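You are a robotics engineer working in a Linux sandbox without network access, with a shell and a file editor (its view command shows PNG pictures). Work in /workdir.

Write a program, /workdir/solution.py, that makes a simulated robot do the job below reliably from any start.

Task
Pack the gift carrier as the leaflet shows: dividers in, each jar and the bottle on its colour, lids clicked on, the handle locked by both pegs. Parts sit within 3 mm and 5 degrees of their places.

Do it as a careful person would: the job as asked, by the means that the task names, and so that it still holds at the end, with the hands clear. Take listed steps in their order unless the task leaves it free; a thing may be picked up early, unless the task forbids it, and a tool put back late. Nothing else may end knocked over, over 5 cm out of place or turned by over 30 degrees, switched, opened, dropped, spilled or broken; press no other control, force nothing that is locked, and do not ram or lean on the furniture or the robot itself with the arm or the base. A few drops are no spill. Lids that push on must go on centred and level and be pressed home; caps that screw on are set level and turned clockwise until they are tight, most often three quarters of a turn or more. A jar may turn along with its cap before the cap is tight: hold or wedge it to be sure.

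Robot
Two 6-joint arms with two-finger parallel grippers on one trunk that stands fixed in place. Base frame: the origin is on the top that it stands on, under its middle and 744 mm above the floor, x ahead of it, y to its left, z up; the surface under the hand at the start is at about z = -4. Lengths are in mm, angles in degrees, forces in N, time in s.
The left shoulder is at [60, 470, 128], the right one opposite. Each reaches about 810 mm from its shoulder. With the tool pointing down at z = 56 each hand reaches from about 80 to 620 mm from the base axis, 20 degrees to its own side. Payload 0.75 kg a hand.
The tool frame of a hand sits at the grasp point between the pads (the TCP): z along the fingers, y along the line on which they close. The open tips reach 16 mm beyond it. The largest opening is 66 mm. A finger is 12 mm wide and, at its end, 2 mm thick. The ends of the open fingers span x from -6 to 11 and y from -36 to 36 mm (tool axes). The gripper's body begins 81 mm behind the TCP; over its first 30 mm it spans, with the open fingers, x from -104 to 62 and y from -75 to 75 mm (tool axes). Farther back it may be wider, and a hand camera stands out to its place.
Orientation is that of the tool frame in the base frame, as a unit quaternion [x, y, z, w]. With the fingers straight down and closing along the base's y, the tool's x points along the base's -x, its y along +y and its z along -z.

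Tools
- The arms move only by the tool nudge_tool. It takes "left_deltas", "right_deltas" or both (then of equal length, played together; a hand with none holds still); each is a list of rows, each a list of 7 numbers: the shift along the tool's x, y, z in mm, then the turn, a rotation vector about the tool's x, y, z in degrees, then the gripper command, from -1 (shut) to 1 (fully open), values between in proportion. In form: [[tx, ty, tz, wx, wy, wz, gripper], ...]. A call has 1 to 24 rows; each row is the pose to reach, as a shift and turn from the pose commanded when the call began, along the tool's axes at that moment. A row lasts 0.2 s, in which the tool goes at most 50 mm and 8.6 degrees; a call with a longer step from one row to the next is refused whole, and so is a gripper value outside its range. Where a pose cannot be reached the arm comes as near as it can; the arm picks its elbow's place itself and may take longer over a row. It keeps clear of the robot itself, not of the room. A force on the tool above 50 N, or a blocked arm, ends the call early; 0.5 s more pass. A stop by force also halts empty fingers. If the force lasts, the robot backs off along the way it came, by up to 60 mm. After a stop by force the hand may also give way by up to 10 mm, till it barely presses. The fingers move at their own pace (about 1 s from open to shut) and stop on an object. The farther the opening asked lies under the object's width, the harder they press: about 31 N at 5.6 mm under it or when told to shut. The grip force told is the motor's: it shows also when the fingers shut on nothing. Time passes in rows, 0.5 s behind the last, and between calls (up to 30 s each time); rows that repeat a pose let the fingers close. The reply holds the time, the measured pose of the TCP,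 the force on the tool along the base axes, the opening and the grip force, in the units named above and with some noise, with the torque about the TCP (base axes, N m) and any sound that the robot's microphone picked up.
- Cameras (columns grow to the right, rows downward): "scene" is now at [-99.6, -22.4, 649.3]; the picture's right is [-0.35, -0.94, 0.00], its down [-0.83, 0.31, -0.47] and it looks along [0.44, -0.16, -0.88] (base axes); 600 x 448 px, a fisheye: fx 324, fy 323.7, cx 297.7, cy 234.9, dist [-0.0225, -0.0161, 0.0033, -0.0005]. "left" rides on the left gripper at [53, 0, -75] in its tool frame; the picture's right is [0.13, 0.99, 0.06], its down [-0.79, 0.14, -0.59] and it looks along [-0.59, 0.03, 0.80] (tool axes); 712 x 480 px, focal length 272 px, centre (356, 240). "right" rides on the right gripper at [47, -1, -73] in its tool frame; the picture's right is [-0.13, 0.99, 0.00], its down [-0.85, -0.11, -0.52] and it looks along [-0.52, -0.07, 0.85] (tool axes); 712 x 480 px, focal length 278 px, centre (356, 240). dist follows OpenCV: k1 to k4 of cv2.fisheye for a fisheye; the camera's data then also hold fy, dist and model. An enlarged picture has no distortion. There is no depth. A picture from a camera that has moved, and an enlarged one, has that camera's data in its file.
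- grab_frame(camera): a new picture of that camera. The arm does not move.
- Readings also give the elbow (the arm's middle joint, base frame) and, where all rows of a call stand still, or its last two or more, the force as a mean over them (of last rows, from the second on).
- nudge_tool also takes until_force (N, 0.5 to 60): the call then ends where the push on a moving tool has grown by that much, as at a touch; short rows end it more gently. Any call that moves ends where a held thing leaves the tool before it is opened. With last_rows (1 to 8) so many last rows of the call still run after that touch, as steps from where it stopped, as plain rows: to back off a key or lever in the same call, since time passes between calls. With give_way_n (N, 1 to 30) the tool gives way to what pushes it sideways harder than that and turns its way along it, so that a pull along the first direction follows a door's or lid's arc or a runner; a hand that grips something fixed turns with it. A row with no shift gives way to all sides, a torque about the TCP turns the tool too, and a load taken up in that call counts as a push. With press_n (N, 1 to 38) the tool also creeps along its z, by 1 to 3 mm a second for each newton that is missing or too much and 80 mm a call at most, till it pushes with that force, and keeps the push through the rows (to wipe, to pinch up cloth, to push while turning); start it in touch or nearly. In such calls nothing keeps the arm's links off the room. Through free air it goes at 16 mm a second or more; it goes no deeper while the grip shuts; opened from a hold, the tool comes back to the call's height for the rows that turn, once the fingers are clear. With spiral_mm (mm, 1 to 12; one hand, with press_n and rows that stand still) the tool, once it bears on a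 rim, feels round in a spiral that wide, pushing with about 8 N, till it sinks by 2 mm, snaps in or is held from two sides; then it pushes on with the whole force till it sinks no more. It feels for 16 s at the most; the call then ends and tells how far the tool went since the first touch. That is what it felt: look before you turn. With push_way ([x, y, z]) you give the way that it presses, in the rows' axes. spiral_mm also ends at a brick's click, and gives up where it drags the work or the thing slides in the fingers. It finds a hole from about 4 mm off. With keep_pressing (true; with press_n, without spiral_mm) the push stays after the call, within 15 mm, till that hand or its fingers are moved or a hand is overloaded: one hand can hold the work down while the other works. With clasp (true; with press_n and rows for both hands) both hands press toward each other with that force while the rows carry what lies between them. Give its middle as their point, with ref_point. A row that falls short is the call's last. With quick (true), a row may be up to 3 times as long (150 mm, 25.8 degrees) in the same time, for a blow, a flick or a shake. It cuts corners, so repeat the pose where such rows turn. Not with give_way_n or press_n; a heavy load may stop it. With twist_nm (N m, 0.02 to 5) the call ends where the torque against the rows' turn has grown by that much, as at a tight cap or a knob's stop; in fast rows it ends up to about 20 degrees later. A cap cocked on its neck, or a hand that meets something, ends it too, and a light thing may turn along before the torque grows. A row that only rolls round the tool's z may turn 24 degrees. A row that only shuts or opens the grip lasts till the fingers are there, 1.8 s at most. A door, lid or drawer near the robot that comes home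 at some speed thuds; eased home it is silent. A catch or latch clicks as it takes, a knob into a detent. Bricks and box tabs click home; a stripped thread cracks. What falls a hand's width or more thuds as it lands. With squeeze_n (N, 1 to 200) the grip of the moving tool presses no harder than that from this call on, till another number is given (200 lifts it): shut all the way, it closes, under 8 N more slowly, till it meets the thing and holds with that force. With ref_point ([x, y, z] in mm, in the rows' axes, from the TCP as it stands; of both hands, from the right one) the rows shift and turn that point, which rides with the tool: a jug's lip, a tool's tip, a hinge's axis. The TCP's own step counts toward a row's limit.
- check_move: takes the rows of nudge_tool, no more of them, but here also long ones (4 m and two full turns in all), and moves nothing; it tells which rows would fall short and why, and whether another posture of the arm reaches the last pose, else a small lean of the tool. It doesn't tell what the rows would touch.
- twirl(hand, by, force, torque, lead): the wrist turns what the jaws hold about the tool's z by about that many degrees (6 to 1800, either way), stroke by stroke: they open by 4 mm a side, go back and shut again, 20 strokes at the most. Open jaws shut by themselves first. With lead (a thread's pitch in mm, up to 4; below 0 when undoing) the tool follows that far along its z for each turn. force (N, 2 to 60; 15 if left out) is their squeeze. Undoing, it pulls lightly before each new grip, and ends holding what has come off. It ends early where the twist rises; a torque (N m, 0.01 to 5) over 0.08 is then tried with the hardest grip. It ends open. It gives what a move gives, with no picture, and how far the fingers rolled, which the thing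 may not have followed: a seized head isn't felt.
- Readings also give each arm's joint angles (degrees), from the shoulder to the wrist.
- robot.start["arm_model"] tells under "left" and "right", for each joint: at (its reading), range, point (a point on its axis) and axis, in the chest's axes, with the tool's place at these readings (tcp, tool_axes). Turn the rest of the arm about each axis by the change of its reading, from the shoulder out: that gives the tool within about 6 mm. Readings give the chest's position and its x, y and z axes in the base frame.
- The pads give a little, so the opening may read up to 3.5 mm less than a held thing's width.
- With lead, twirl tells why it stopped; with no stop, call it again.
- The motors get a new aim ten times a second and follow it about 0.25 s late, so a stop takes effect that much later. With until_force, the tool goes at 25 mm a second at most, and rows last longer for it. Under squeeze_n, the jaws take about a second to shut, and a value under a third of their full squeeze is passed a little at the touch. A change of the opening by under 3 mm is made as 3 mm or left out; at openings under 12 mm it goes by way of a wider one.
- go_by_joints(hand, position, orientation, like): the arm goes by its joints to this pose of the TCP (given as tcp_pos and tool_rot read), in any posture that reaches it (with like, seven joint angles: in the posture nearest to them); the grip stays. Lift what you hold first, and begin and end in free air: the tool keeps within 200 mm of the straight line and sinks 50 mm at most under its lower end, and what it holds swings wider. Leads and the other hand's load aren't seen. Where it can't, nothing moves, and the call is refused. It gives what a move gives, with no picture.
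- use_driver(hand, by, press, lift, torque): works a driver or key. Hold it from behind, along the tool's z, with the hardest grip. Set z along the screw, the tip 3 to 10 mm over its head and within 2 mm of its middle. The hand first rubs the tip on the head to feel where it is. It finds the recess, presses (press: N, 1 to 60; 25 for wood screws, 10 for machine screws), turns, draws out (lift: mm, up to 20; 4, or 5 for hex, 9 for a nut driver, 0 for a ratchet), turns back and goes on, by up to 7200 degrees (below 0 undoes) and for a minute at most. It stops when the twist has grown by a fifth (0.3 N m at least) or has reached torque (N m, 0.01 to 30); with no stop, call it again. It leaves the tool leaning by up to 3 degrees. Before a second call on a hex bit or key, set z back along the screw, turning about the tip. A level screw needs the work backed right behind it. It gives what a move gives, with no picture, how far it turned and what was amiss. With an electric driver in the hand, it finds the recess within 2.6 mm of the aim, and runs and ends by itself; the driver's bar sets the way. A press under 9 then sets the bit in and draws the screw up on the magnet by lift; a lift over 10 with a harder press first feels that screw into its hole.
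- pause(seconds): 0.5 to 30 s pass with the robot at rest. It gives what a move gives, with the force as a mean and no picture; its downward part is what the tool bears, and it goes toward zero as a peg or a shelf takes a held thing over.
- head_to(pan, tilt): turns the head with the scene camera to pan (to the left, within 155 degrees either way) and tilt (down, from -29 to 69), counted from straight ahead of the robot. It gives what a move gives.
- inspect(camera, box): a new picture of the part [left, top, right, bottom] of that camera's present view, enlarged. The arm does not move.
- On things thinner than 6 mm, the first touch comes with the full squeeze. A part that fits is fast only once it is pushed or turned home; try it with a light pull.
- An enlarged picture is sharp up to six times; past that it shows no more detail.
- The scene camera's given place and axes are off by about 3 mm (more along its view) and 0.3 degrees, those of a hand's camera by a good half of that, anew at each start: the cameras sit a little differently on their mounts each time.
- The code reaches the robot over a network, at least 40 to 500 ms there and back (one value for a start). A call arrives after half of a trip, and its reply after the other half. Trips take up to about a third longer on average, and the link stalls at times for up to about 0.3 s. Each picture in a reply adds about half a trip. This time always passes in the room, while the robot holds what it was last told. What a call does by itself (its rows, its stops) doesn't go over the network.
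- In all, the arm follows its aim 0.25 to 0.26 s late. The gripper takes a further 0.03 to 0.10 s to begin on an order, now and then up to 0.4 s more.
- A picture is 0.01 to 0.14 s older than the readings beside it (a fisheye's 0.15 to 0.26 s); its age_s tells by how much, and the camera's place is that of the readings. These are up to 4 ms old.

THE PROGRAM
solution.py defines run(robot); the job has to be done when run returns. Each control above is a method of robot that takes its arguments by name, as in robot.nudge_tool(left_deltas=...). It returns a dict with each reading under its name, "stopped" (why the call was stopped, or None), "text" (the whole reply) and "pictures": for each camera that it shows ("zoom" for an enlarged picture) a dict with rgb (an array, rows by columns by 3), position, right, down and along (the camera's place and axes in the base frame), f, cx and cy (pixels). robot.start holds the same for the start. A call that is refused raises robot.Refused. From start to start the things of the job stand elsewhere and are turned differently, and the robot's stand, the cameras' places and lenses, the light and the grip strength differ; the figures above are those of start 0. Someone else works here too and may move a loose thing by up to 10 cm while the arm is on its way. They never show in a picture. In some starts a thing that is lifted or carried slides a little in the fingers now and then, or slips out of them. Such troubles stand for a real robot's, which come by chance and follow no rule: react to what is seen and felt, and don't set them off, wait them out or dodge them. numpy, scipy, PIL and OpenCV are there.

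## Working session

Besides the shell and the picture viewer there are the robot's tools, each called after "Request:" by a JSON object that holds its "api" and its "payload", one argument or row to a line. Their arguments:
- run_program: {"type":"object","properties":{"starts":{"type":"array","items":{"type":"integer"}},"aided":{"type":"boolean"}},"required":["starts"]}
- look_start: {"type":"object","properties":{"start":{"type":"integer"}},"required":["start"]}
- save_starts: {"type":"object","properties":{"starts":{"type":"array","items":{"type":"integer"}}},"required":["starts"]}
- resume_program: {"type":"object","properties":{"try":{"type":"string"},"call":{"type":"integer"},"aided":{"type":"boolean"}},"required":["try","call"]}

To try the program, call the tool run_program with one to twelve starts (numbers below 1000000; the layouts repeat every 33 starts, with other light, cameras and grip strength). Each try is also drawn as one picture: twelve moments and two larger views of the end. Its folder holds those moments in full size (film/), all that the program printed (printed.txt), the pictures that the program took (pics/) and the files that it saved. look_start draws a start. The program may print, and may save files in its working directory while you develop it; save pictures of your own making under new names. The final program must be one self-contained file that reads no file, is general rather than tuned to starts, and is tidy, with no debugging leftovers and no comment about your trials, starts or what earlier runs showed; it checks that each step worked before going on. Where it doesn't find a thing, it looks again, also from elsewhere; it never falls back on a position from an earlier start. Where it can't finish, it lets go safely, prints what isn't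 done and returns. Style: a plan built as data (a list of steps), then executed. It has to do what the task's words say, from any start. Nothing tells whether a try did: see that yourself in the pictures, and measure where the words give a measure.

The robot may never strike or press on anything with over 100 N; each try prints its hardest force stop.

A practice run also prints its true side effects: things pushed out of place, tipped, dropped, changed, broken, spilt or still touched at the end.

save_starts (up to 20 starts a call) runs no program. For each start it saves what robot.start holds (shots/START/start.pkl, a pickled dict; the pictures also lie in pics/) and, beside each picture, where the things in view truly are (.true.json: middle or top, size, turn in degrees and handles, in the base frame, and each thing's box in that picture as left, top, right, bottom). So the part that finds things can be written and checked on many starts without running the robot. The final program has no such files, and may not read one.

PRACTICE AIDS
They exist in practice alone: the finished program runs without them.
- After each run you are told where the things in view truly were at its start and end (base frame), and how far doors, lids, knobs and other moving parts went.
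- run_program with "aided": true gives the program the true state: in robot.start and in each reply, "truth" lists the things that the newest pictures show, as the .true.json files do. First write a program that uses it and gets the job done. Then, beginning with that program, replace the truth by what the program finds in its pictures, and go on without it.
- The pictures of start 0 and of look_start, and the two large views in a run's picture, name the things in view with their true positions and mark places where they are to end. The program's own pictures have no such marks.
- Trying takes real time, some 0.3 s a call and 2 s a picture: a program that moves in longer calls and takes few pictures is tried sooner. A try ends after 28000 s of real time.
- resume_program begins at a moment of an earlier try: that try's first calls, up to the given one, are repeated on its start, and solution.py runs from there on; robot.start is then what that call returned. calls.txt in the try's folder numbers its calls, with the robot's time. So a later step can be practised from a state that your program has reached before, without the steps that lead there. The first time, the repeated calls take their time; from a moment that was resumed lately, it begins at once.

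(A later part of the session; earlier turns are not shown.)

```bash
cd /workdir && cat src/f_scene.py
```

```text
# ---------------------------------------------------------------- what is on the table

# For each kind: how many there are, the turn after which it looks the same, the steps in which turns are
# tried, its attitude when it has toppled, and its hue, leeway in hue and least chroma.
Kind = namedtuple("Kind", "number period step toppled hue leeway chroma")
KINDS = {
    "handle": Kind(1, 180, 2.5, rx(90), 32, 25, 0.4),
    "long divider": Kind(1, 180, 3, rx(90), 43, 25, 0.25),
    "short divider": Kind(2, 180, 4, rx(90), 43, 25, 0.25),
    "bottle": Kind(1, 15, 7.5, rx(90), -143, 35, 0.3),
    "jar": Kind(5, 15, 7.5, rx(90), 0, 180, 0.2),
    "lid": Kind(5, 15, 15, rx(90), 58, 30, 0.3),
    "peg": Kind(2, 360, 15, ry(-90), -2, 24, 0.2),
}
UPRIGHT = np.eye(3)
SURE = 0.55
PARKED_DOUBT = spread(1, 1, 1, 0.3, 0.3, 0.2)


class Scene:
    """The things on the table, and the cameras that tell where they are."""

    def __init__(self, robot, arms):
        self.robot, self.arms = robot, arms
        self.level, self.scale, self.white = 0.0, 1.0, np.zeros(3)
        self.things = [Thing("stand", SHAPES["stand"], np.eye(4))]
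        self.carrier, self.lost, self.rng = None, {}, np.random.default_rng(0)
        robot.head_to(pan=0, tilt=64)
        self.fisheye = robot.grab_frame(camera="scene")["pictures"]["scene"]
        self.head = Frame(shift(*self.fisheye["position"]))

    def new(self, kind, T):
        return Thing(kind, SHAPES[kind].scaled(self.scale), T)

    def all(self, *kinds):
        return [thing for thing in self.things if thing.kind in kinds]

    def loose(self, *kinds):
        return [thing for thing in self.all(*(kinds or KINDS)) if thing.parent is None]

    def group(self, frame):
        """A thing and all that rides on it."""
        return [thing for thing in self.things if frame in thing.chain()]

    def forget(self, thing):
        """Take a thing, with all that rides on it, as lost near its last known pose."""
        thing.attach(None)
        self.lost[thing] = self.group(thing)
        self.things = [other for other in self.things if other not in self.lost[thing]]

    def solids(self):
        """The things, and any hand that stays where it is because it holds one."""
        return self.things + [arm.hand for arm in self.arms if arm.held]

    def other(self, arm):
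        return self.arms[arm is self.arms[0]]

    def lacking(self):
        riders = [thing for group in self.lost.values() for thing in group if thing.parent]
        kinds = [thing.kind for thing in self.things + riders]
        return [kind for kind, spec in KINDS.items() if kinds.count(kind) < spec.number]

    def zoom(self, points, arm=None):
        """An enlarged picture of these points, from the scene camera or from an arm's."""
        if arm:
            name, lens, mount, told = arm.side, arm.lens, arm.camera, forward(arm.side, arm.q) @ arm.told_mount
            c = apply(inv(mount.W), points)
            uv = lens["f"] * c[:, :2] / np.maximum(c[:, 2:], 1)
        else:
            name, lens, mount, told = "scene", self.fisheye, self.head, shift(*self.fisheye["position"])
            c = apply(inv(camera_pose(lens)), points)
            across = np.hypot(c[:, :1], c[:, 1:2]) + 1e-9
            angle = np.arctan2(across, c[:, 2:])
            angle *= np.polyval([*lens["dist"][::-1], 1], angle ** 2)
            uv = angle * c[:, :2] / across * (lens["f"], lens["fy"])
        uv = np.clip(uv + (lens["cx"], lens["cy"]), 5, np.subtract(lens["rgb"].shape[1::-1], 5)).astype(int)
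        box = np.append(uv.min(0) - 4, uv.max(0) + 5).tolist()
        picture = self.robot.inspect(camera=name, box=box)["pictures"]["zoom"]
        view = View(picture, Frame(inv(told) @ camera_pose(picture), mount))
        view.cover([block for each in self.arms for block in each.blocks()[:2 if each is arm else None]], 4)
        return view

    def zoom_on(self, things, margin=0, arm=None):
        corners = np.vstack([apply(thing.W, thing.shape.corners()) for thing in things])
        return self.zoom(np.vstack([corners + (margin * x, margin * y, 0) for x, y in SQUARE]), arm)

    def overview(self):
        return [self.zoom(patch(xs, ys, [0])) for xs in ((-130, 200), (180, 640))
                for ys in ((-560, -170), (-190, 190), (170, 560))]

    def tint(self, views, thing, points):
        """Hue and chroma at some points of a thing."""
        colour = colour_at(views, thing, points, self.things)
        if colour is None:
            return 0.0, -1.0
        r, g, b = colour - self.white
        warm, green = r - (g + b) / 2, 0.866 * (g - b)
        return np.arctan2(green, warm) / RAD, np.hypot(green, warm)

    @staticmethod
    def resting(thing, reach, height):
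        """The covariance, along its own axes, of a thing that may have slid on what it rests on."""
        half = norm(np.ptp(thing.shape.bounds(), axis=0)) / 2
        axes = block_diag(*[thing.W[:3, :3]] * 2)
        turn = 0.1 if len(thing.shape.drums) and abs(thing.W[2, 2]) > 0.9 else 75 * reach / half
        if thing.fallen:
            return axes.T @ spread(reach + 2, reach + 2, 5, 5, 5, turn) @ axes
        return axes.T @ spread(reach, reach, height, 0.05, 0.05, turn) @ axes

    def refit(self, views, thing, reach=2.0, height=0.3):
        """Fit a thing that rests on something. Gives how well it fits and how much of it is seen."""
        prior = self.resting(thing, reach, height)
        views = [view for view in views if view.shows(view.project(apply(thing.W, thing.shape.points))).any()]
        if not views:
            return 0.0, 0.0
        share = fit(views, [thing], {thing: prior}, self.things)[1][thing][0]
        eye = apply(inv(thing.W), views[0].frame.W[:3, 3])
        facing = (~thing.shape.hides(eye, thing.shape.edges(eye)[0], -0.25)).sum()
        seen = np.vstack([visible_edges(view, thing, self.things)[0] for view in views])
        return share, len(np.unique(seen.round(1), axis=0)) / facing

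    def raise_to_table(self, thing):
        """Lift a thing that seems to reach into the table."""
        W = thing.W
        thing.T = thing.T @ shift(*W[2, :3] * max(thing.shape.laid(W[:3, :3], self.level)[2, 3] - W[2, 3], 0))

    def clashes(self, thing):
        """Whether a thing would stand inside a known one."""
        middle = thing.shape.bounds().mean(0)
        points = apply(thing.W, np.vstack([thing.shape.points, middle]))
        return any(other.shape.distance(apply(inv(other.W), points)).min() < -2.2
                   for other in self.things if other.kind != "rack")

    def orient_lid(self, views, lid):
        """A lid's outline is much the same both ways round; but its top is plain, and its open side is not."""
        looks = []
        for view in views:
            facing = unit(apply(inv(lid.W), view.frame.W[:3, 3]))[2]
            rings = [band(radius, [15.5 * (facing > 0)]) for radius in np.linspace(5.5, 19.5, 8)]
            rings = apply(lid.W, self.scale * np.array(rings))
            spokes = np.all([in_sight(view, ring, self.things) for ring in rings], axis=0)
            if spokes.any():
                light = np.log(view.sample(view.project(rings[:, spokes])) + 12).mean(2)
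                plain = np.median(abs(np.diff(light, axis=0)).max(0)) < 0.085
                looks.append((abs(facing) * spokes.mean(), plain != (facing > 0)))
        if looks and max(looks)[1]:
            lid.T = lid.T @ pose(rx(180), 15.5 * self.scale * EZ)

    def candidates(self, views, kind, shape, hits, fallen=False):
        """Things of a kind, each with a merit, that the views bear out at these hits (score, pose)."""
        spec, found = KINDS[kind], []
        for score, T in hits:
            thing = Thing(kind, shape, T)
            thing.fallen = fallen
            share, seen = self.refit(views, thing, height=2.0 if "divider" in kind and lean(T) < 30 else 0.5)
            self.raise_to_table(thing)
            thing.hue, chroma = self.tint(views, thing, shape.paint)
            right_hue = abs(wrap(thing.hue - spec.hue)) <= spec.leeway and chroma > 0.15
            gleams = kind == "lid" and lean(T) < 30 and 0 <= chroma < 0.35 and (right_hue or score > 0.6)
            if share > SURE and seen > 0.3 and (gleams or right_hue and chroma > spec.chroma):
                if kind == "lid":
                    self.orient_lid(views, thing)
                found.append((share * min(seen + 0.2, 1) ** 0.3 + 0.5 * score, thing))
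        return found

    def admit(self, candidates):
        """Add the best of these things, as far as any of their kind are missing; a lost one takes the find's pose."""
        added = []
        for merit, find in sorted(candidates, key=lambda entry: -entry[0]):
            if merit > 0.85 and find.kind in self.lacking() and not self.clashes(find):
                thing = min((other for other in self.lost if other.kind == find.kind), default=find,
                            key=lambda other: abs(wrap(other.hue - find.hue)) + norm(other.T - find.T) / 20)
                thing.T = find.T
                thing.fallen |= lean(find.T) > 30
                self.things += self.lost.pop(thing, [thing])
                added.append(thing)
        return added

    def gone(self, views, things, least):
        """Those of the things that the views ought to show in their places, but do not."""
        missed = []
        for thing in things:
            before = thing.T
            share, seen = self.refit(views, thing)
            thing.T = before
            if seen > 0.3 and share < least:
                missed.append(thing)
        return missed

    def find_lacking(self, views, toppled=True):
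        """Look for missing things that stand on the table, or also for those that lie toppled on it."""
        chart = Chart(views, self.level)
        for thing in self.things:
            chart.erase(thing)
        for kind in self.lacking():
            spec, shape = KINDS[kind], SHAPES[kind].scaled(self.scale)
            rests = turned(spec.period, spec.step, shape.laid(UPRIGHT, 3 if "divider" in kind else 0))
            rests += turned(360, spec.step, shape.laid(spec.toppled)) * toppled
            hits = chart.sweep(shape, rests, 5 * spec.number + 5 * toppled + 8)
            for thing in self.admit(self.candidates(views, kind, shape, hits)):
                chart.erase(thing)

    def landings(self, thing, number=120000):
        """Random poses in which a lost thing touches down on the table or on the known things."""
        relief = np.full(np.ptp(TABLE, axis=0).astype(int), self.level, np.float32)
        blocks = [apply(other.W, block) for other in self.things for block in other.shape.blocks()]
        for block in sorted(blocks, key=lambda block: block[:, 2].max()):
            hull = cv2.convexHull((block[:, :2] - TABLE[0])[:, ::-1].astype(np.int32))
            cv2.fillConvexPoly(relief, hull, block[:, 2].max())
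        rests = np.array([T for R in (UPRIGHT, KINDS[thing.kind].toppled) for T in turned(360, 2, thing.shape.laid(R))])
        odds = self.rng.normal(size=(number, 6)) * self.rng.random((number, 1)) * (80, 80, 0, 0, 0, 0)
        odds[:, 3:5] = self.rng.normal(size=(number, 2)) * self.rng.random((number, 1)) * 30
        middle = apply(thing.T, thing.shape.bounds().mean(0))
        poses = shift(*middle) @ twists(odds) @ self.rng.choice(rests, number)
        lift = np.full(number, -np.inf)
        for point in thing.shape.points[::3]:
            at = poses[:, :3, :3] @ point + poses[:, :3, 3]
            cell = np.clip(at[:, :2] - TABLE[0], 0, np.subtract(relief.shape, 1)).astype(int)
            lift = np.maximum(lift, relief[cell[:, 0], cell[:, 1]] - at[:, 2])
        poses[:, 2, 3] += lift
        return poses

    def find_fallen(self, thing):
        """Look for a lost thing from three sides, with the hands parked; it may lie on others or lean on them."""
        x, y, _ = apply(thing.T, thing.shape.bounds().mean(0))
        half = 90 + norm(np.ptp(thing.shape.bounds(), axis=0)) / 2
        region = patch((x - half, x + half), (y - half, y + half), (self.level, self.level + 70))
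        views = [self.zoom(region)]
        for arm in self.arms:
            view = arm.view()
            if view.shows(view.project(region.mean(0))):
                fit([self.zoom_on([self.carrier], arm=arm)], [self.carrier], {arm.tool: PARKED_DOUBT}, self.things)
                views.append(self.zoom(region, arm))
        shape = SHAPES["closed jar"].scaled(self.scale) if len(self.lost[thing]) > 1 else thing.shape
        hits = hunt(views, self.things, shape, self.landings(thing), self.rng)
        self.admit(self.candidates(views, thing.kind, shape, hits, fallen=True))

    def update(self, views):
        """Find the loose things anew that have fallen or are no longer in their places."""
        for thing in self.loose():
            if thing.fallen or self.gone(views, [thing], SURE):
                self.forget(thing)
        for thing in list(self.lost):
            if thing.fallen and thing in self.lost:
                self.find_fallen(thing)
        if self.lacking():
            self.find_lacking(views)
        for thing in self.lost:
            thing.fallen = True

    def follow_carrier(self, views):
        """Find the carrier anew, wherever it may have been put."""
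        carrier, before = self.carrier, self.carrier.T
        if self.refit(views, carrier, 5, 0.05)[0] > SURE:
            return
        for _, T in Chart(views, self.level).sweep(carrier.shape, turned(180, 3), 8, step=4):
            carrier.T = pose(rz(heading(before) + wrap(heading(T) - heading(before), 180)), T[:3, 3])
            if self.refit(views, carrier, 4, 0.05)[0] > SURE:
                return
        carrier.T = before
        raise Setback("the carrier is not to be seen")

    def add_best(self, views, things):
        shares = [self.refit(views, thing)[0] for thing in things]
        if max(shares, default=0) < 0.5:
            return None
        self.things.append(things[int(np.argmax(shares))])
        return self.things[-1]

    def find_carrier(self, views):
        """Find the carrier and a first measure of the kit's size."""
        chart = Chart(views, self.level)
        hits = [(*hit, k) for k in (0.92, 0.96, 1.0, 1.04, 1.08)
                for hit in chart.sweep(SHAPES["carrier"].scaled(k), turned(180, 3), 1, step=4)]
        _, T, self.scale = max(hits, key=lambda hit: hit[0], default=(0, np.eye(4), 1))
        carrier = self.new("carrier", T)
        for reach in (12, 3):
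            share = fit(views, [carrier], {carrier: spread(reach, reach, reach, 0, 0, 1)})[1][carrier][0]
        if share < SURE:
            raise Setback("the carrier is not to be seen")
        larger = (chart.eye[2] - self.level) / (chart.eye[2] - carrier.T[2, 3])
        self.scale *= larger
        self.carrier = self.new("carrier", pose(rz(heading(carrier.T)),
                                                chart.eye + larger * (carrier.T[:3, 3] - chart.eye)))
        self.things.append(self.carrier)
        self.find_leaflet(chart)

    def find_leaflet(self, chart):
        """The leaflet is to be kept clear of, and its paper tells what white looks like."""
        card, found = SHAPES["leaflet"], []
        for score, T in chart.sweep(card, turned(70, 1.5, pose(rz(-35))), 150):
            leaflet = Thing("leaflet", card, T)
            fifths = [colour_at(chart.views, leaflet, points) for line in (card.paint, card.paint * (-2, 1, 0))
                      for points in np.array_split(line, 5)]
            if 60 < T[0, 3] - self.carrier.T[0, 3] < 380 and all(colour is not None for colour in fifths):
                paper, table = np.min(fifths, axis=1).reshape(2, 5).mean(1)
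                found.append((score + (paper - table) / 2, leaflet))
        found.sort(key=lambda entry: -entry[0])
        leaflet = self.add_best(chart.views, [leaflet for _, leaflet in found[:10]])
        if leaflet:
            self.size_leaflet(chart.views, leaflet)
            paper = colour_at(chart.views, leaflet, leaflet.shape.paint)
            self.white = self.white if paper is None else paper

    @staticmethod
    def size_leaflet(views, leaflet):
        """Make the leaflet as wide as the stretch between the two edges of its paper."""
        ys, zs = np.arange(-400, 400, 2), range(6, 120, 4)
        face = apply(leaflet.W, [(z * CARD_SLOPE, y, z) for y in ys for z in zs])
        light = np.max([view.sample(view.project(face)).min(1) * view.shows(view.project(face)) for view in views], 0)
        light = ndimage.grey_closing(np.log(light + 12).reshape(len(ys), -1), (5, 1))
        step = np.clip(np.roll(light, -3, axis=0) - np.roll(light, 3, axis=0), -0.5, 0.5).mean(1)
        edges = (step - step[:, None]) * (abs(ys[:, None] - ys - 420) < 45)
        left, right = ys[list(np.unravel_index(edges.argmax(), edges.shape))]
        leaflet.T = leaflet.T @ shift(y=(left + right) / 2)
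        leaflet.shape = leaflet.shape.scaled((left - right) / 420)

    def find_rack(self, views):
        self.add_best(views, [self.new("rack", shift(z=self.level - divider.T[2, 3]) @ divider.T @ shift(y=y))
                              for divider in self.all("long divider", "short divider")
                              for y in np.array([-40, 0, 40]) * self.scale])

    def calibrate(self, looks, views):
        """From looks at the carrier (arm, joints, camera as seen, its covariance): the errors of
        the arms' readings and camera mounts, the table's height and the kit's size."""
        sigma = np.array([5, 5, 8, 1, 0.02] + 2 * [0.7, 0.7, 0.7, 2, 2, 2] + 2 * [2, 2, 2.5, 0.2, 0.2, 0.2]
                         + 2 * [1.5, 1.5, 1.5, 0.25, 0.25, 0.01])

        def parts(u):
            x, errors = u * sigma, {}
            for arm, offsets, mount, foot in zip(self.arms, *x[5:].reshape(3, 2, 6)):
                base = shift(*shoulder(arm.side))
                errors[arm] = offsets, arm.told_mount @ twist(mount), base @ twist(foot) @ inv(base)
            return self.carrier.T @ pose(rz(x[3]), x[:3]), 1 + x[4], errors

        def misses(u):
            carrier, larger, errors = parts(u)
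            rows = [u]
            for arm, q, camera, covariance in looks:
                offsets, mount, footing = errors[arm]
                model = footing @ forward(arm.side, q + offsets) @ mount
                miss = between(carrier @ pose(camera[:3, :3], larger * camera[:3, 3]), model)
                root = np.linalg.cholesky(covariance + spread(0.2, 0.2, 0.2, 0.06, 0.06, 0.06))
                rows.append(np.linalg.solve(root, miss))
            return np.concatenate(rows)

        rough = least_squares(misses, 0 * sigma, method="lm").x
        self.carrier.T, larger, errors = parts(least_squares(misses, rough, loss="soft_l1", f_scale=2.0).x)
        self.scale, self.level = self.scale * larger, self.carrier.T[2, 3]
        self.carrier.shape = SHAPES["carrier"].scaled(self.scale)
        for arm in self.arms:
            arm.offsets, arm.camera.T, arm.footing = errors[arm]
            arm.drop_fix()
        fit(views, [self.carrier], {self.head: spread(4, 4, 5, 0.35, 0.35, 0.35)})
        for leaflet in self.all("leaflet"):
            leaflet.T[2, 3] = self.level
            self.refit(views, leaflet, 5)

    def clearance(self, poses, points, ignore=(), enough=25.0, table=True):
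        """For each pose: how near the points that ride with it come to the table or to a thing."""
        poses = np.asarray(poses)
        world = points @ poses[:, :3, :3].transpose(0, 2, 1) + poses[:, None, :3, 3]
        gap = np.minimum(world[..., 2] - (self.level if table else -np.inf), enough)
        first, last = world.min((0, 1)), world.max((0, 1))
        for thing in self.solids():
            corners = apply(thing.W, thing.shape.corners())
            low, high = corners.min(0) - enough, corners.max(0) + enough
            if (first < high).all() and (last > low).all() and not any(frame in ignore for frame in thing.chain()):
                near = (world[..., 0] > low[0]) & (world[..., 1] > low[1]) & (world < high).all(-1)
                if near.any():
                    gap[near] = np.minimum(gap[near], thing.shape.distance(apply(inv(thing.W), world[near])))
        return gap.min(1)
```

```bash
cd /workdir && cat runs/031_start43/printed.txt | head -30; grep -n '>recover\|>perform\|Setback\|!!' runs/031_start43/log.txt | cut -c1-160 | head -60
```

```text
RELEASE long divider [328, 203, 56]
long divider: released
jar 4: the jar does not go home
jar 4: the right arm was stopped: stopped in row 15 (right hand): the force on the tool passed its limit at 51 N (the readings are from after the stop); the commanded pose is now the measured one
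jar 4: the right arm was stopped: stopped in row 8 (right hand): the force on the tool passed its limit at 56 N (the readings are from after the stop); the commanded pose is now the measured one
jar 4: the right arm was stopped: stopped in row 6 (right hand): the force on the tool passed its limit at 51 N (the readings are from after the stop); the commanded pose is now the measured one
jar 4: the right arm was stopped: stopped in row 18 (right hand): the force on the tool passed its limit at 62 N (the readings are from after the stop); the commanded pose is now the measured one
jar 4: the right arm was stopped: stopped in row 18 (right hand): the force on the tool passed its limit at 60 N (the readings are from after the stop); the commanded pose is now the measured one
jar 4: the right arm was stopped: stopped in row 18 (right hand): the force on the tool passed its limit at 56 N (the readings are from after the stop); the commanded pose is now the measured one
jar 4: the right arm was stopped: stopped in row 18 (right hand): the force on the tool passed its limit at 50 N (the readings are from after the stop); the commanded pose is now the measured one
The right hand is not parked: the right arm was stopped: stopped in row 5 (right hand): the force on the tool passed its limit at 56 N (the readings are from after the stop); the commanded pose is now the measured one
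Not done: jar 4, jar 5, bottle, lid 1, lid 2, lid 3, lid 4, lid 5, check of the cells, handle, peg 1, peg 2, last check
calls 413 cpu 49
248:  48   110  >perform long divider
270:  61   143  >recover
278:  77   149  >perform long divider
324: 105   197  >perform short divider 1
381: 140   243  >perform short divider 2
462: 192   308  >perform jar 1
514: 225   359  >perform jar 2
563: 254   400  >perform jar 3
606: 278   436  >perform jar 4
704: 329   502  >recover
720: 343   526  >recover
739: 356   544  >recover
758: 369   562  >recover
770: 379   577  >recover
782: 389   592  >recover
794: 399   607  >recover
```

```bash
cd /workdir && sed -n 606,760p runs/031_start43/log.txt | cut -c1-210
```

```text
 278   436  >perform jar 4
 278   436   >take right jar@[408, -355, -10] cost 4.8 tilt 0 seat q[18, 12, 112, 0, 57, 2]
 280   446    mv 31 [ 410.70 -353.90   82.20] miss [-0.27 -1.20  2.73] [ 0.06 -0.21 -0.05] gap 54.6
 280   446    >locate right jar@[408, -355, -10]
 281   446     fit [281] jar 0.73/124 | jar[-0.3 0.4 -0.1 -0.0 0.0 -0.0] tool[-0.0 -0.0 -0.1 -0.1 -0.1 0.0]
 281   446     fit [281] jar 0.73/124 | jar[0.0 0.1 0.0 -0.0 0.0 0.0] tool[0.0 -0.0 0.0 -0.1 -0.0 0.0]
 282   446    fit [282] bottle 0.79/144 | bottle[0.2 0.1 -0.2 -0.0 -0.0 0.0]
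 283   449    mv 3 [ 410.40 -353.40   72.20] miss [-0.30  1.56 -0.33] [ 0.11  0.06  0.08] gap 54.6
 284   450    mv 1 [ 410.40 -353.40   72.20] miss [-0.10  0.06 -0.24] [-0.34 -0.01  0.19] gap 54.6
 285   452    mv 5 [ 410.40 -353.40   42.20] miss [ 0.78  0.59  0.02] [-0.09 -0.08  0.21] gap 54.6
 286   453    mv 1 [ 410.40 -353.40   42.20] miss [ 0.18  0.39 -1.19] [-0.12  0.14  0.10] gap 54.6
 287   455    fingers 0.0 41.9
 288   458    mv 5 [ 409.60 -353.20   71.00] miss [-0.98 -0.51 -1.31] [-0.27  0.19 -0.13] gap 35.6
 288   458   >stand_in right
 289   463    mv 22 [249.00 -14.10  96.20] miss [-2.54 -0.20 -1.16] [-0.15 -0.06  0.15] gap 35.6
 289   463    >watch right
 290   463     fit [290] carrier 0.86/350 | carrier[0.1 -0.0 0.0 -0.0 0.0 -0.0]
 291   463     fit [291] carrier 0.84/348 | frame[-0.9 0.1 0.5 -0.0 0.1 0.1]
 292   463     fit [290, 291, 292] jar 0.53/192 | pads[-0.6 0.6 0.7 0.2 0.2 -0.0]
 292   463     fit [290, 291, 292] jar 0.56/203 | pads[1.6 -0.8 2.6 -0.3 -0.1 0.0]
 292   463     fit [290, 291, 292] jar 0.59/168 | pads[1.3 -0.3 -8.1 0.7 -0.2 0.0]
 292   463     fit [290, 291, 292] jar 0.61/159 | pads[0.6 -0.7 -8.3 -0.6 2.2 0.0]
 292   463     fit [290, 291, 292] jar 0.60/167 carrier 0.84/830 | pads[-0.1 -0.1 0.0 -0.1 0.2 0.0] carrier[-0.0 -0.0 0.0 0.0 0.0 -0.0] tool[0.1 0.1 -0.1 -0.1 0.0 0.1]
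 292   463      rel [-1.95  3.38 51.63 -0.37  0.59  0.08] pads [ 1.17 -0.42 -8.08  0.62 -0.06  0.02] fix [ 0.06  0.13 -0.08 -0.11  0.01  0.08]
 293   467    mv 6 [249.60 -13.00  79.20] miss [-0.04  1.08  0.15] [-0.15 -0.04  0.07] gap 35.6
 294   469    mv 5 [249.60 -13.00  70.20] miss [ 0.73  0.12  1.14] [-0.15 -0.04  0.08] gap 35.6
 294   469    >watch right
 295   469     fit [295] carrier 0.86/333 | carrier[0.2 -0.2 -0.0 0.0 0.0 -0.0]
 296   469     fit [296] carrier 0.84/330 | frame[-0.7 -0.0 0.2 -0.0 0.1 0.1]
 297   469     fit [295, 296, 297] jar 0.60/163 | pads[-0.2 0.1 0.2 0.6 -0.5 -0.0]
 297   469     fit [295, 296, 297] jar 0.63/162 | pads[0.2 0.1 0.3 0.9 -1.8 -0.0]
 297   469     fit [295, 296, 297] jar 0.60/162 carrier 0.85/777 | pads[0.3 -0.0 -0.1 0.1 -0.9 -0.0] carrier[-0.0 0.0 -0.0 0.0 0.0 -0.0] tool[-0.1 0.1 0.2 0.0 -0.0 -0.0]
 297   469      rel [ 0.28 -0.98 27.89 -1.58 -0.24  0.12] pads [ 1.36 -0.37 -8.00  1.32 -1.53 -0.01] fix [-0.08  0.25  0.11 -0.07 -0.03  0.05]
 298   472    mv 4 [250.00 -12.60  61.80] miss [ 1.85  0.91  8.22] [ 0.61 -0.57 -0.49] gap 35.6
 299   473    mv 2 [250.10 -12.60  74.40] miss [-0.65 -0.20 -1.73] [-0.16 -0.14  0.03] gap 35.6
 299   473    >watch right
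 300   473     fit [300] carrier 0.85/336 | carrier[0.0 -0.0 -0.0 -0.0 0.0 0.0]
 301   473     fit [301] carrier 0.84/332 | frame[-0.8 -0.1 0.2 -0.0 0.1 0.1]
 302   473     fit [300, 301, 302] jar 0.63/160 | pads[0.0 -0.1 -0.1 -0.2 0.3 0.0]
 302   473     fit [300, 301, 302] jar 0.63/160 | pads[0.0 -0.1 -0.1 -0.2 0.3 0.0]
 302   473     fit [300, 301, 302] jar 0.62/160 carrier 0.85/785 | pads[0.1 -0.0 -0.1 -0.2 -0.0 0.0] carrier[-0.0 0.0 -0.0 0.0 0.0 -0.0] tool[-0.2 0.0 0.0 0.0 0.1 -0.0]
 302   473      rel [-0.45  1.37 29.77  0.58  0.28 -0.06] pads [ 1.48 -0.49 -8.13  0.89 -1.19 -0.00] fix [-0.27  0.29  0.14 -0.07  0.02  0.04]
 303   477    mv 4 [250.00 -12.10  62.70] miss [ 0.08  1.51  6.80] [ 0.43 -0.22 -0.23] gap 35.6
 304   478    mv 2 [250.10 -12.40  73.70] miss [ 0.25  0.46 -1.03] [ 0.24 -0.05 -0.23] gap 35.6
 304   478    >watch right
 305   478     fit [305] carrier 0.86/337 | carrier[0.0 -0.0 -0.0 -0.0 0.0 -0.0]
 306   478     fit [306] carrier 0.84/330 | frame[-0.7 -0.2 0.1 -0.0 0.1 0.1]
 307   478     fit [305, 306, 307] jar 0.59/159 | pads[0.2 -0.1 -0.4 -0.2 0.1 0.0]
 307   478     fit [305, 306, 307] jar 0.59/156 | pads[-0.8 0.4 -0.9 0.2 4.4 -0.0]
 307   478     fit [305, 306, 307] jar 0.59/156 | pads[-0.8 0.3 -0.9 0.1 4.4 0.0]
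 307   478     fit [305, 306, 307] jar 0.60/157 | pads[-0.6 0.5 -1.0 0.4 3.8 -0.0]
 307   478     fit [305, 306, 307] jar 0.58/161 carrier 0.85/784 | pads[-0.0 0.1 -0.0 0.0 0.2 -0.0] carrier[-0.0 0.0 -0.0 0.0 0.0 -0.0] tool[0.1 -0.0 0.0 -0.0 0.0 0.0]
 307   478      rel [ 0.44  0.40 30.44  0.36 -0.07 -0.23] pads [ 1.61 -0.49 -8.52  0.73 -0.95  0.00] fix [-0.12  0.28  0.17 -0.09  0.04  0.07]
 308   482    mv 4 [248.80 -13.20  62.60] miss [ 1.93  1.34  6.51] [ 0.65 -0.19 -0.25] gap 35.6
 309   483    mv 2 [250.10 -12.30  73.40] miss [-0.43  0.85 -0.48] [ 0.10 -0.03 -0.14] gap 35.6
 309   483    >watch right
 310   483     fit [310] carrier 0.86/332 | carrier[0.0 -0.0 -0.0 -0.0 0.0 0.0]
 311   483     fit [311] carrier 0.85/332 | frame[-0.6 -0.4 0.1 -0.0 0.1 0.1]
 312   483     fit [310, 311, 312] jar 0.59/162 | pads[-0.0 0.0 0.2 0.2 -0.1 -0.0]
 312   483     fit [310, 311, 312] jar 0.59/162 | pads[-0.0 0.0 0.2 0.2 -0.1 -0.0]
 312   483     fit [310, 311, 312] jar 0.59/162 | pads[-0.0 0.0 0.2 0.2 -0.1 -0.0]
 312   483     fit [310, 311, 312] jar 0.61/155 | pads[-1.2 0.4 -0.3 0.7 4.5 -0.0]
 312   483     fit [310, 311, 312] jar 0.59/159 carrier 0.85/782 | pads[0.0 0.1 -0.2 0.5 -0.1 -0.0] carrier[-0.0 0.0 -0.0 0.0 -0.0 -0.0] tool[-0.1 0.1 0.2 0.0 -0.0 0.0]
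 312   483      rel [ 0.56  0.49 30.41 -0.58  0.36 -0.08] pads [ 1.60 -0.42 -8.51  1.42 -1.08  0.00] fix [-0.18  0.41  0.36 -0.07  0.02  0.08]
 313   486    mv 4 [252.10 -11.60  62.70] miss [-0.50  2.15  6.31] [ 0.47 -0.19 -0.15] gap 35.6
 314   488    mv 2 [250.20 -12.40  73.30] miss [-0.03 -0.27  0.15] [-0.23  0.03 -0.14] gap 35.6
 314   488    >watch right
 315   488     fit [315] carrier 0.86/341 | carrier[0.0 -0.0 -0.0 -0.0 0.0 0.0]
 316   488     fit [316] carrier 0.84/334 | frame[-0.6 -0.3 -0.0 -0.0 0.1 0.1]
 317   488     fit [315, 316, 317] jar 0.59/160 | pads[0.0 -0.2 -0.4 0.3 0.2 0.0]
 317   488     fit [315, 316, 317] jar 0.60/160 | pads[-0.2 -0.1 -0.6 0.2 1.1 0.0]
 317   488     fit [315, 316, 317] jar 0.60/160 | pads[0.0 -0.2 -0.4 0.3 0.2 0.0]
 317   488     fit [315, 316, 317] jar 0.60/161 | pads[-0.1 0.0 -0.5 0.8 0.4 -0.0]
 317   488     fit [315, 316, 317] jar 0.59/160 carrier 0.85/794 | pads[-0.3 0.3 0.1 -0.0 1.2 -0.0] carrier[-0.0 0.0 -0.0 0.0 -0.0 -0.0] tool[-0.1 -0.4 -0.2 0.0 -0.0 -0.0]
 317   488      rel [-0.74  0.82 32.14  0.86  1.30 -0.12] pads [ 1.35 -0.28 -8.80  1.69  0.24  0.02] fix [-0.29 -0.00  0.20 -0.05  0.01  0.08]
 318   491    mv 4 [253.60 -12.60  64.00] miss [ 0.15  0.74  5.52] [ 0.24 -0.28 -0.16] gap 35.6
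 319   493    mv 6 [253.50 -12.60  52.90] miss [  1.35   3.64  15.92] [ 1.49 -0.65 -0.28] gap 35.6
 320   494    mv 3 [250.10 -12.70  73.50] miss [-0.15  0.51  0.74] [ 0.20 -0.17 -0.27] gap 35.6
 320   494    >watch right
 321   494     fit [321] carrier 0.86/340 | carrier[0.0 -0.0 -0.0 -0.0 0.0 0.0]
 322   494     fit [322] carrier 0.83/335 | frame[-0.7 -0.4 -0.1 -0.1 0.1 0.1]
 323   494     fit [321, 322, 323] jar 0.59/158 | pads[0.1 -0.1 -0.4 -0.5 1.5 0.0]
 323   494     fit [321, 322, 323] jar 0.59/157 | pads[-0.0 -0.1 -0.4 -0.3 1.8 0.0]
 323   494     fit [321, 322, 323] jar 0.62/156 | pads[-0.7 0.3 -0.7 0.7 4.7 -0.0]
 323   494     fit [321, 322, 323] jar 0.58/156 | pads[-0.4 0.2 -0.6 0.4 3.4 -0.0]
 323   494     fit [321, 322, 323] jar 0.60/161 carrier 0.85/793 | pads[-0.1 -0.2 0.2 -0.1 -0.2 0.0] carrier[0.0 0.0 -0.0 0.0 -0.0 -0.0] tool[0.1 0.1 -0.0 0.0 0.0 -0.0]
 323   494      rel [ 0.18  1.52 32.19  1.36  0.47 -0.37] pads [ 1.36 -0.58 -9.02  1.05  1.57  0.07] fix [-0.15  0.12  0.20 -0.04  0.02  0.07]
 324   498    mv 4 [250.90 -11.70  63.90] miss [-0.66  1.98  4.96] [ 0.52  0.08 -0.19] gap 35.6
 325   500    mv 6 [250.90 -11.70  52.70] miss [  0.84   3.60  16.02] [ 1.39 -0.57  0.05] gap 35.6
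 326   502    mv 3 [249.80 -12.40  73.40] miss [ 0.92  0.58  3.09] [ 0.20 -0.05 -0.20] gap 35.6
 326   502    >watch right
 327   502     fit [327] carrier 0.86/341 | carrier[0.0 -0.0 -0.0 -0.0 0.0 0.0]
 328   502     fit [328] carrier 0.82/339 | frame[-0.7 -0.4 0.0 -0.0 0.1 0.1]
 329   502     fit [327, 328, 329] jar 0.61/157 | pads[-0.1 0.2 -0.4 0.3 0.7 -0.0]
 329   502     fit [327, 328, 329] jar 0.62/155 | pads[-0.1 0.1 -0.4 0.1 0.5 -0.0]
 329   502     fit [327, 328, 329] jar 0.62/154 carrier 0.84/796 | pads[-0.1 0.1 -0.0 0.0 0.5 -0.0] carrier[0.0 0.0 -0.0 0.0 -0.0 -0.0] tool[-0.1 -0.0 -0.1 -0.0 -0.0 0.0]
 329   502      rel [ 0.42 -0.00 34.69  0.55  0.99 -0.22] pads [ 1.19 -0.29 -9.49  1.39  2.81  0.07] fix [-0.24  0.07  0.14 -0.04 -0.02  0.09]
 329   502    SETBACK the jar does not go home
 329   502  >recover
 331   506   mv 2 [250.40 -11.60  81.30] miss [ 0.59 -0.20  0.45] [-0.09 -0.08 -0.00] gap 35.6
 332   512   mv 23 [ 310.00 -370.00  320.00] miss [-0.33  0.19  0.13] [-0.04  0.07 -0.40] gap 35.6
 339   513   fit [335, 336, 338, 339] carrier 0.85/816 | carrier[-0.2 -0.0 0.0 -0.0 -0.0 0.0]
 339   513   scene carrier@[222,45,-10] leaflet@[502,-24,-10] handle@[418,159,-10] bottle@[460,-255,-11] jar@[231,-330,-10]h109 lid@[116,-108,-11] lid@[408,-25,-11] lid@[204,458,-11] lid@[190,-467,-11] lid@[396
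 339   513   >put_aside right
 339   513    >set_down right
 340   521     mv 18 [ 211.40 -177.10   46.80] miss [  3.10   6.38  11.87] [ 1.47 -0.69 -0.08] gap 35.6
 340   521     >watch right
 342   521      fit [341, 342] jar 0.61/70 | pads[0.6 -0.2 -0.3 0.3 -1.2 0.0]
 342   521      fit [341, 342] jar 0.60/72 | pads[0.5 -0.2 -0.3 0.2 -1.0 0.0]
 342   521      fit [341, 342] jar 0.60/72 | pads[0.0 -0.1 0.0 0.0 -0.1 0.0]
 342   521       rel [ 3.53  7.62 26.81  2.34 -1.54 -0.13] pads [ 1.78 -0.53 -9.79  1.67  1.53  0.05] fix [ 0.00  0.00  0.00 -0.00 -0.00 -0.00]
 343   526     TEXT stops so far: 1, the hardest at 51 N | stopped in row 15 (right hand): the force on the tool passed its limit at 51 N (the readings are from after the stop); the commanded pose is now the me
 343   526     mv 15 [ 211.50 -176.40   29.90] miss [  6.14  11.60  28.20] [ 4.24 -2.35 -0.22] gap 35.6
 343   526     SETBACK the right arm was stopped: stopped in row 15 (right hand): the force on the tool passed its limit at 51 N (the readings are from after the stop); the commanded pose is now the measured on
 343   526  >recover
 344   527   TEXT stops so far: 1, the hardest at 51 N
 345   531   TEXT stops so far: 1, the hardest at 51 N
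 345   531   mv 17 [ 310.00 -370.00  320.00] miss [ 1.27 -1.70 -2.09] [ 0.08  0.62 -0.47] gap 35.6
 346   532   TEXT stops so far: 1, the hardest at 51 N
 352   532   fit [348, 349, 351, 352] carrier 0.85/816 | carrier[-0.0 -0.0 0.0 -0.0 -0.0 -0.0]
 352   532   scene carrier@[222,45,-10] leaflet@[502,-24,-10] handle@[418,159,-10] bottle@[460,-255,-11] jar@[231,-330,-10]h109 lid@[116,-108,-11] lid@[408,-25,-11] lid@[204,458,-11] lid@[190,-467,-11] lid@[396
 352   532   >put_aside right
 352   532    >set_down right
 353   541     TEXT stops so far: 1, the hardest at 51 N
 353   541     mv 18 [ 211.50 -176.40   46.40] miss [  4.19   3.78  11.19] [ 1.50 -0.92 -0.39] gap 35.7
 353   541     >watch right
 355   541      fit [354, 355] jar 0.60/73 | pads[0.1 0.1 -0.4 0.1 -0.6 -0.0]
 355   541      fit [354, 355] jar 0.60/73 | pads[0.1 0.1 -0.4 0.1 -0.6 -0.0]
 355   541      fit [354, 355] jar 0.61/73 | pads[0.0 0.1 -0.1 0.1 -0.1 -0.0]
 355   541       rel [ 4.64  4.93 26.27  1.86 -1.35 -0.38] pads [  1.92  -0.33 -10.31   1.94   0.86   0.03] fix [-0.00 -0.00  0.00  0.00  0.00 -0.00]
 356   544     TEXT stops so far: 2, the hardest at 56 N | stopped in row 8 (right hand): the force on the tool passed its limit at 56 N (the readings are from after the stop); the commanded pose is now the mea
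 356   544     mv 15 [ 211.80 -176.40   29.30] miss [  5.93   7.54  28.51] [ 3.07 -2.02 -0.51] gap 35.7
 356   544     SETBACK the right arm was stopped: stopped in row 8 (right hand): the force on the tool passed its limit at 56 N (the readings are from after the stop); the commanded pose is now the measured one
 356   544  >recover
 357   545   TEXT stops so far: 2, the hardest at 56 N
 358   550   TEXT stops so far: 2, the hardest at 56 N
 358   550   mv 17 [ 310.00 -370.00  320.00] miss [ 2.24 -0.39 -7.83] [ 0.77  1.31  0.01] gap 35.4
 359   551   TEXT stops so far: 2, the hardest at 56 N
 365   551   fit [361, 362, 364, 365] carrier 0.85/816 | carrier[0.0 -0.0 -0.0 -0.0 -0.0 0.0]
 365   551   scene carrier@[222,45,-10] leaflet@[502,-24,-10] handle@[418,159,-10] bottle@[460,-255,-11] jar@[231,-330,-10]h109 lid@[116,-108,-11] lid@[408,-25,-11] lid@[204,458,-11] lid@[190,-467,-11] lid@[396
 365   551   >put_aside right
 365   551    >set_down right
 366   559     TEXT stops so far: 2, the hardest at 56 N
 366   559     mv 18 [ 211.80 -176.40   45.80] miss [  2.56   4.02  11.85] [ 1.86 -0.90  0.19] gap 35.8
 366   559     >watch right
 368   559      fit [367, 368] jar 0.62/77 | pads[0.7 0.1 -0.1 0.1 0.3 -0.0]
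 368   559      fit [367, 368] jar 0.62/76 | pads[0.7 0.1 -0.1 0.2 0.3 -0.0]
 368   559      fit [367, 368] jar 0.61/76 | pads[0.0 0.0 -0.0 0.1 0.0 -0.0]
 368   559       rel [ 2.32  4.40 26.60  1.27 -0.88  0.15] pads [  2.66  -0.23 -10.45   2.17   1.20   0.03] fix [ 0.00  0.00 -0.00 -0.00  0.00 -0.00]
 369   562     TEXT stops so far: 3, the hardest at 56 N | stopped in row 6 (right hand): the force on the tool passed its limit at 51 N (the readings are from after the stop); the commanded pose is now the mea
 369   562     mv 15 [ 212.20 -175.80   29.30] miss [  3.39   5.24  28.57] [ 2.03 -1.24 -0.23] gap 35.7
 369   562     SETBACK the right arm was stopped: stopped in row 6 (right hand): the force on the tool passed its limit at 51 N (the readings are from after the stop); the commanded pose is now the measured one
 369   562  >recover
 370   563   TEXT stops so far: 3, the hardest at 56 N
 371   568   TEXT stops so far: 3, the hardest at 56 N
```

```bash
cd /workdir && cat hooks.py drops.py tru.py pics.py lg.py chk.py until.py
```

```text
# ================= DEV HOOKS (not part of the final program)
import pickle as _pk, io as _io, time as _tm, traceback as _tb, os as _os, base64 as _b64, zlib as _zl
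np.set_printoptions(precision=2, suppress=True, linewidth=250, floatmode='fixed', sign=' ')
class _S: n = 0; t = 0.0; depth = 0; replies = []; scene = None; out = 'log.txt'; fits = 0; save = True; state = None; heard = ''
def _log(*a):
    with open(_S.out, 'a') as f: print('%4d %5.0f' % (_S.n, _S.t), ' ' * _S.depth, *a, file=f)
class _Rob:
    def __init__(s, r): s._r = r; s.start = r.start; s.Refused = r.Refused
    def __getattr__(s, name):
        def call(**k):
            r = getattr(s._r, name)(**k); _S.n += 1; _S.t = r.get('t', _S.t)
            slim = {a: b for a, b in r.items() if a != 'pictures'}
            slim['pictures'] = {c: {a: b for a, b in p.items() if a != 'rgb'} for c, p in r.get('pictures', {}).items()}
            for p in r.get('pictures', {}).values(): p['n'] = _S.n
            if _S.save:
                with open('replies.pkl', 'ab') as f: _pk.dump((_S.n, name, k, slim), f)
            if 'head pan, tilt' in r['text']:
                extra = [l for l in r['text'].split('\n') if l.strip() and not l.startswith(('t:', 'left_', 'right_', 'chest', 'head pan')) and 'joints allow' not in l]
                if extra: _log('TEXT', ' | '.join(extra)[:300])
            return r
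        return call
def _dump(obj):
    class P(_pk.Pickler):
        def persistent_id(s, o):
            if isinstance(o, type) and globals().get(o.__name__) is o: return ('cls', o.__name__)
            if isinstance(o, _Rob): return ('robot',)
            if type(o) is type(_dump):
                for k, v in globals().items():
                    if v is o: return ('cls', k)
            if isinstance(o, np.ndarray) and o.dtype == np.uint8: return ('zeros', o.shape)
            if isinstance(o, Shape):
                for k, b in SHAPES.items():
                    if b.tangents is o.tangents: return ('shape', k, float(o.bounds()[1, 2] / b.bounds()[1, 2]))
    f = _io.BytesIO(); P(f, 4).dump(obj); return f.getvalue()
def _load(data, robot):
    class U(_pk.Unpickler):
        def persistent_load(s, p):
            return {'cls': lambda: globals()[p[1]], 'robot': lambda: robot, 'zeros': lambda: np.zeros(p[1], np.uint8), 'shape': lambda: SHAPES[p[1]].scaled(p[2])}[p[0]]()
    return U(_io.BytesIO(data)).load()
def _brief(x):
    if isinstance(x, Thing): return '%s@%s' % (x.kind, x.W[:3, 3].round().astype(int).tolist())
    if isinstance(x, Arm): return x.side
    if isinstance(x, Step): return x.name
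    if isinstance(x, Carry): return '%s %s cost %.1f tilt %.0f %s q%s' % (x.arm.side, _brief(x.thing), x.cost, 180 - lean(x.taken), 'seat' if x.place is None else x.place[:2, 3].round().tolist(), x.arm.joints(x.thing.W @ x.taken).round().astype(int).tolist())
    return ''
def _wrap(name, after=None):
    if name not in globals(): return
    f = globals()[name]
    def g(*a, **k):
        _log('>' + name, *[b for b in map(_brief, a) if b])
        if _S.save and not any(isinstance(x, list) and x and isinstance(x[0], View) for x in a):
            with open('snaps.pkl', 'ab') as o: _pk.dump((_S.n, name, _dump((a, k, _S.state))), o)
        _S.depth += 1
        try: r = f(*a, **k)
        except Setback as e:
            if not hasattr(e, 'told'): _log('SETBACK', e); e.told = 1
            raise
        finally: _S.depth -= 1
        if after: after(r, *a)
        return r
    globals()[name] = g
def _frame_name(fr):
    if isinstance(fr, Thing): return fr.kind
    for a in _S.scene.arms:
        for n in ('tool', 'pads', 'camera'):
            if getattr(a, n) is fr: return n
    return 'head' if fr is _S.scene.head else 'frame'
_fit = fit
def fit(views, things, priors, others=(), coarse=True):
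    before = {f: f.T.copy() for f in priors}
    r = _fit(views, things, priors, others, coarse)
    if not _S.fits:
        _log('fit', [v.n for v in views], ' '.join('%s %.2f/%d' % (t.kind, *s) for t, s in r[1].items()), '|', ' '.join('%s%s' % (_frame_name(f), between(T, f.T).round(1).tolist()) for f, T in before.items()).replace(', ', ' '))
    return r
def _patch(cls, name, before=None, after=None):
    f = getattr(cls, name)
    def g(*a, **k):
        if before: before(*a, **k)
        try: return f(*a, **k)
        finally:
            if after: after(*a, **k)
    setattr(cls, name, g)
_patch(View, '__init__', lambda s, p, fr: setattr(s, 'n', p.get('n', 0)))
_patch(Scene, '__init__', lambda s, *a: setattr(_S, 'scene', s))
def _quiet(d): return lambda *a, **k: setattr(_S, 'fits', _S.fits + d)
for _n in ('update', 'add_best'): _patch(Scene, _n, _quiet(1), _quiet(-1))
_patch(Scene, 'update', None, lambda s, *a, **k: _log('scene', ' '.join(_brief(t).replace(' ', '') + ('h%.0f' % t.hue if t.kind == 'jar' else '') + ('L%.0f' % lean(t.W) if lean(t.W) > 8 else '') for t in s.things[1:] if t.parent is None)))
_patch(Scene, 'calibrate', None, lambda s, looks, v: _log('calib', len(looks), 'k %.4f' % s.scale, s.carrier.T[:3, 3], *[(a.offsets, between(a.told_mount, a.camera.T), a.footing[:3, 3]) for a in s.arms],
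    'res', np.std([between(s.carrier.T @ c, a.footing @ forward(a.side, q + a.offsets) @ a.camera.T) for a, q, c, _ in looks], axis=0)))
_patch(Arm, 'move', None, lambda s, poses, push=(0, 0, 0), free=True: _log('mv', len(poses), poses[-1][:3, 3].round(1), 'miss', s.tool.T[:3, 3] - poses[-1][:3, 3], rotvec(s.tool.T @ inv(poses[-1])), 'gap', s.gap, *(['push', np.array(push)] if norm(push) else [])))
_patch(Arm, 'fingers', None, lambda s, o: _log('fingers %.1f' % o, s.gap))
def _rel(r, scene, arm, seat, *a): _log('  rel', between(seat.W, arm.held.W), 'pads', between(shift(*PAD), arm.pads.T), 'fix', between(arm.model(), arm.tool.T))
_wrap('watch', _rel)
def _meas(r, scene, views, thing, *a):
    m = shift(*thing.shape.bounds().mean(0)); S_ = nearest_like(thing, thing.seat)
    _log('  MEASURED', thing.kind, '%.1f %.1f' % r, (thing.T @ m)[:3, 3] - (S_ @ m)[:3, 3], between(S_, thing.T)[3:], 'seat', thing.seat.T[:2, 3].round().astype(int).tolist())
_wrap('measure', _meas)
_wrap('make_plan', lambda r, *a: _log('hues', [round(s.hue) for s in r if s.hue is not None]))
for _n in ('perform', 'take', 'locate', 'slot_in', 'stand_in', 'click_on', 'pin_in', 'set_down', 'let_go', 'recover', 'search_table', 'review', 'put_aside', 'hold_out'): _wrap(_n)
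Scene.lost = {}; Scene.rng = np.random.default_rng(0); Arm.tried = []; Thing.fallen = False; Thing.doubts = 0; Arm.hold = Hold(0, np.eye(4), 44, 12)
def _snap_fallen(s, thing):
    _log('>find_fallen', _brief(thing)); s.lost = s.lost
    if _S.save:
        with open('snaps.pkl', 'ab') as o: _pk.dump((_S.n, 'find_fallen', _dump(((s, thing), {}, _S.state))), o)
_patch(Scene, 'find_fallen', _snap_fallen, lambda s, t: _log('  FOUND' if t not in s.lost else '  NOT FOUND', t.kind, apply(t.W, t.shape.bounds().mean(0)).round(), 'lean %.0f' % lean(t.W)))
_execute = execute
def execute(*a):
    _S.state = a; _S.scene = a[0]
    return _execute(*a)
_run = run
def run(robot):
    robot = _Rob(robot); t0 = _tm.process_time()
    with open('replies.pkl', 'ab') as f: _pk.dump((0, 'start', {}, dict(robot.start, pictures={c: {a: b for a, b in p.items() if a != 'rgb'} for c, p in robot.start.get('pictures', {}).items()})), f)
    try:
        if _RESUME:
            st = _S.state = _load(_zl.decompress(_b64.b64decode(_RESUME)), robot)[2]; _S.scene = st[0]
            for a in st[0].arms: a.hand = Thing('hand', hand_shape(), np.eye(4), a.tool)
            if _FIRST in ('recover', 'find_fallen'):
                try: recover(st[0])
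                except Setback as e: print(e)
            execute(*st)
        else: _run(robot)
    except Exception:
        _log(_tb.format_exc()); print(_tb.format_exc()[-400:])
    print('calls', _S.n, 'cpu %.0f' % (_tm.process_time() - t0))
_RESUME = None

# ---- dev: deliberate releases
_travel = travel
class _D: rng = None; todo = None; P = dict.fromkeys(KINDS, 0.55); salt = 0
def travel(scene, arm, T):
    if _D.rng is None:
        _D.rng = np.random.default_rng(int(1000 * abs(sum(arm.robot.start['left_tcp_pos']))) + _D.salt)
        _D.todo = {k: int(_D.rng.integers(KINDS[k].number)) for k in KINDS if _D.rng.random() < _D.P[k]}
    k = arm.held.kind if arm.held else None
    if k in _D.todo:
        _D.todo[k] -= 1
        if _D.todo[k] == -1:
            park(scene, scene.other(arm))
            arm.drop_fix(); way = route(scene, arm, T); i = int(_D.rng.integers(1, len(way) - 3))
            arm.move(way[:i]); arm.opening = min(arm.gap + 8, 66); _log('RELEASE', k, arm.held.W[:3, 3].round(), i, len(way))
            print('RELEASE', k, arm.held.W[:3, 3].round().astype(int).tolist())
            arm.move(way[i:i + 2]); arm.fingers(0)
            raise Setback('released')
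    _travel(scene, arm, T)
# tru.py RUN name from to : true pose of things by call
import sys
from build import records
last=None
for n,name,k,r in records(f'runs/{sys.argv[1]}/replies.pkl'):
    if int(sys.argv[3])<=n<=int(sys.argv[4]):
        s=[(*t['centre'],t['yaw'],t['tilt'],*t['foot_top_z']) for t in r.get('truth') or [] if sys.argv[2] in t['name']]
        if s and s!=last: print(n,*['(%d %d %d y%d t%d z%d..%d)'%x for x in s])
        last=s or last
# pics.py RUN n n n : montage of raw pictures
from rp import *
r=Replay(sys.argv[1]);mont([fitw(r.pic(int(n))['rgb'][:,:,::-1],560,380) for n in sys.argv[2:]],'tmp/m.png',min(3,len(sys.argv)-2) if len(sys.argv)!=6 else 2,1)
import sys,re
# lg.py run from to [exclude-regex] [width]
r=sys.argv[1];a=int(sys.argv[2]);b=int(sys.argv[3]);ex=sys.argv[4] if len(sys.argv)>4 else 'zzzz';w=int(sys.argv[5]) if len(sys.argv)>5 else 200
for l in open(f'runs/{r}/log.txt'):
    m=re.match(r' *(\d+) +(\d+) +(.*)',l)
    if not m or not a<=int(m[1])<=b or 'joints allow' in l or re.search(ex,m[3]): continue
    t=re.sub(r' +',' ',m[3]).replace('[ ','[').replace(', ',',')
    if t.startswith(('mv','rel')): t=re.sub(r'-?\d+\.\d\d',lambda x:'%.1f'%float(x[0]),t)
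    t=re.sub(r'(?<![\d.])-?0\.0+(?!\d)','0',t);t=re.sub(r'(?<![\d])0\.','.',t)
    print(m[1],t[:w])
# summary of runs: setbacks, final measures, true errors if aided
import sys,re,numpy as np
from build import records
for run in sys.argv[1:]:
    L=open(f'runs/{run}/log.txt').read().split('\n')
    M=[(int(m[1]),m[2],float(m[3]),float(m[4])) for l in L if (m:=re.match(r' *(\d+).*MEASURED ([a-z ]+) (\S+) (\S+) \[',l))]
    if not M: print(run,'nothing');continue
    last=M[-1][0];R={n:r for n,name,k,r in records(f'runs/{run}/replies.pkl')}
    T={}
    for n in range(last-2,last+1):
        for t in R[n].get('truth') or []: T[tuple(t['centre'])]=t
    s=''
    c=[t for t in T.values() if t['name']=='gift carrier']
    if c:
        c=c[0];k=c['size'][0]/238;ins=[t for t in T.values() if np.hypot(*(np.array(t['centre'])-c['centre'])[:2])<135*k]
        P=[t['centre'][:2] for t in ins if 'peg' in t['name']];a=np.radians(c['yaw']);o=np.array(c['centre'][:2])
        if len(P)==2: d=np.subtract(*P);a=np.arctan2(d[1],d[0]);o=(o+np.mean(P,0))/2
        Rm=np.array([[np.cos(a),np.sin(a)],[-np.sin(a),np.cos(a)]])
        e=[min(np.hypot(*(Rm@(t['centre'][:2]-o)-np.array([x,y])*k)) for x in(-60,0,60) for y in(-30,30)) for t in ins if t['name'].endswith(('jar','bottle'))]
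        s='| true jars '+' '.join('%.1f'%x for x in e)+' tilts '+' '.join(t['name'].split()[-1][0]+str(t['tilt']) for t in ins if t['tilt'])
    print(run,'div',' '.join('%.1f'%m[2] for m in M if 'div' in m[1]),'end',' '.join(m[1][0]+'%.1f'%m[2]+('/%.0f'%m[3] if m[3]>1 else '') for m in M if m[0]==last),s,'snaps',sum('snap' in l for l in L),'watches',sum('>watch' in l for l in L))

_perform = perform
def perform(scene, step, plan, done):
    _perform(scene, step, plan, done)
    if not scene.lost and not any(t.fallen for t in scene.loose()):
        print('recovered at', step.name); done.update({s.name: done.get(s.name) for s in plan})
```

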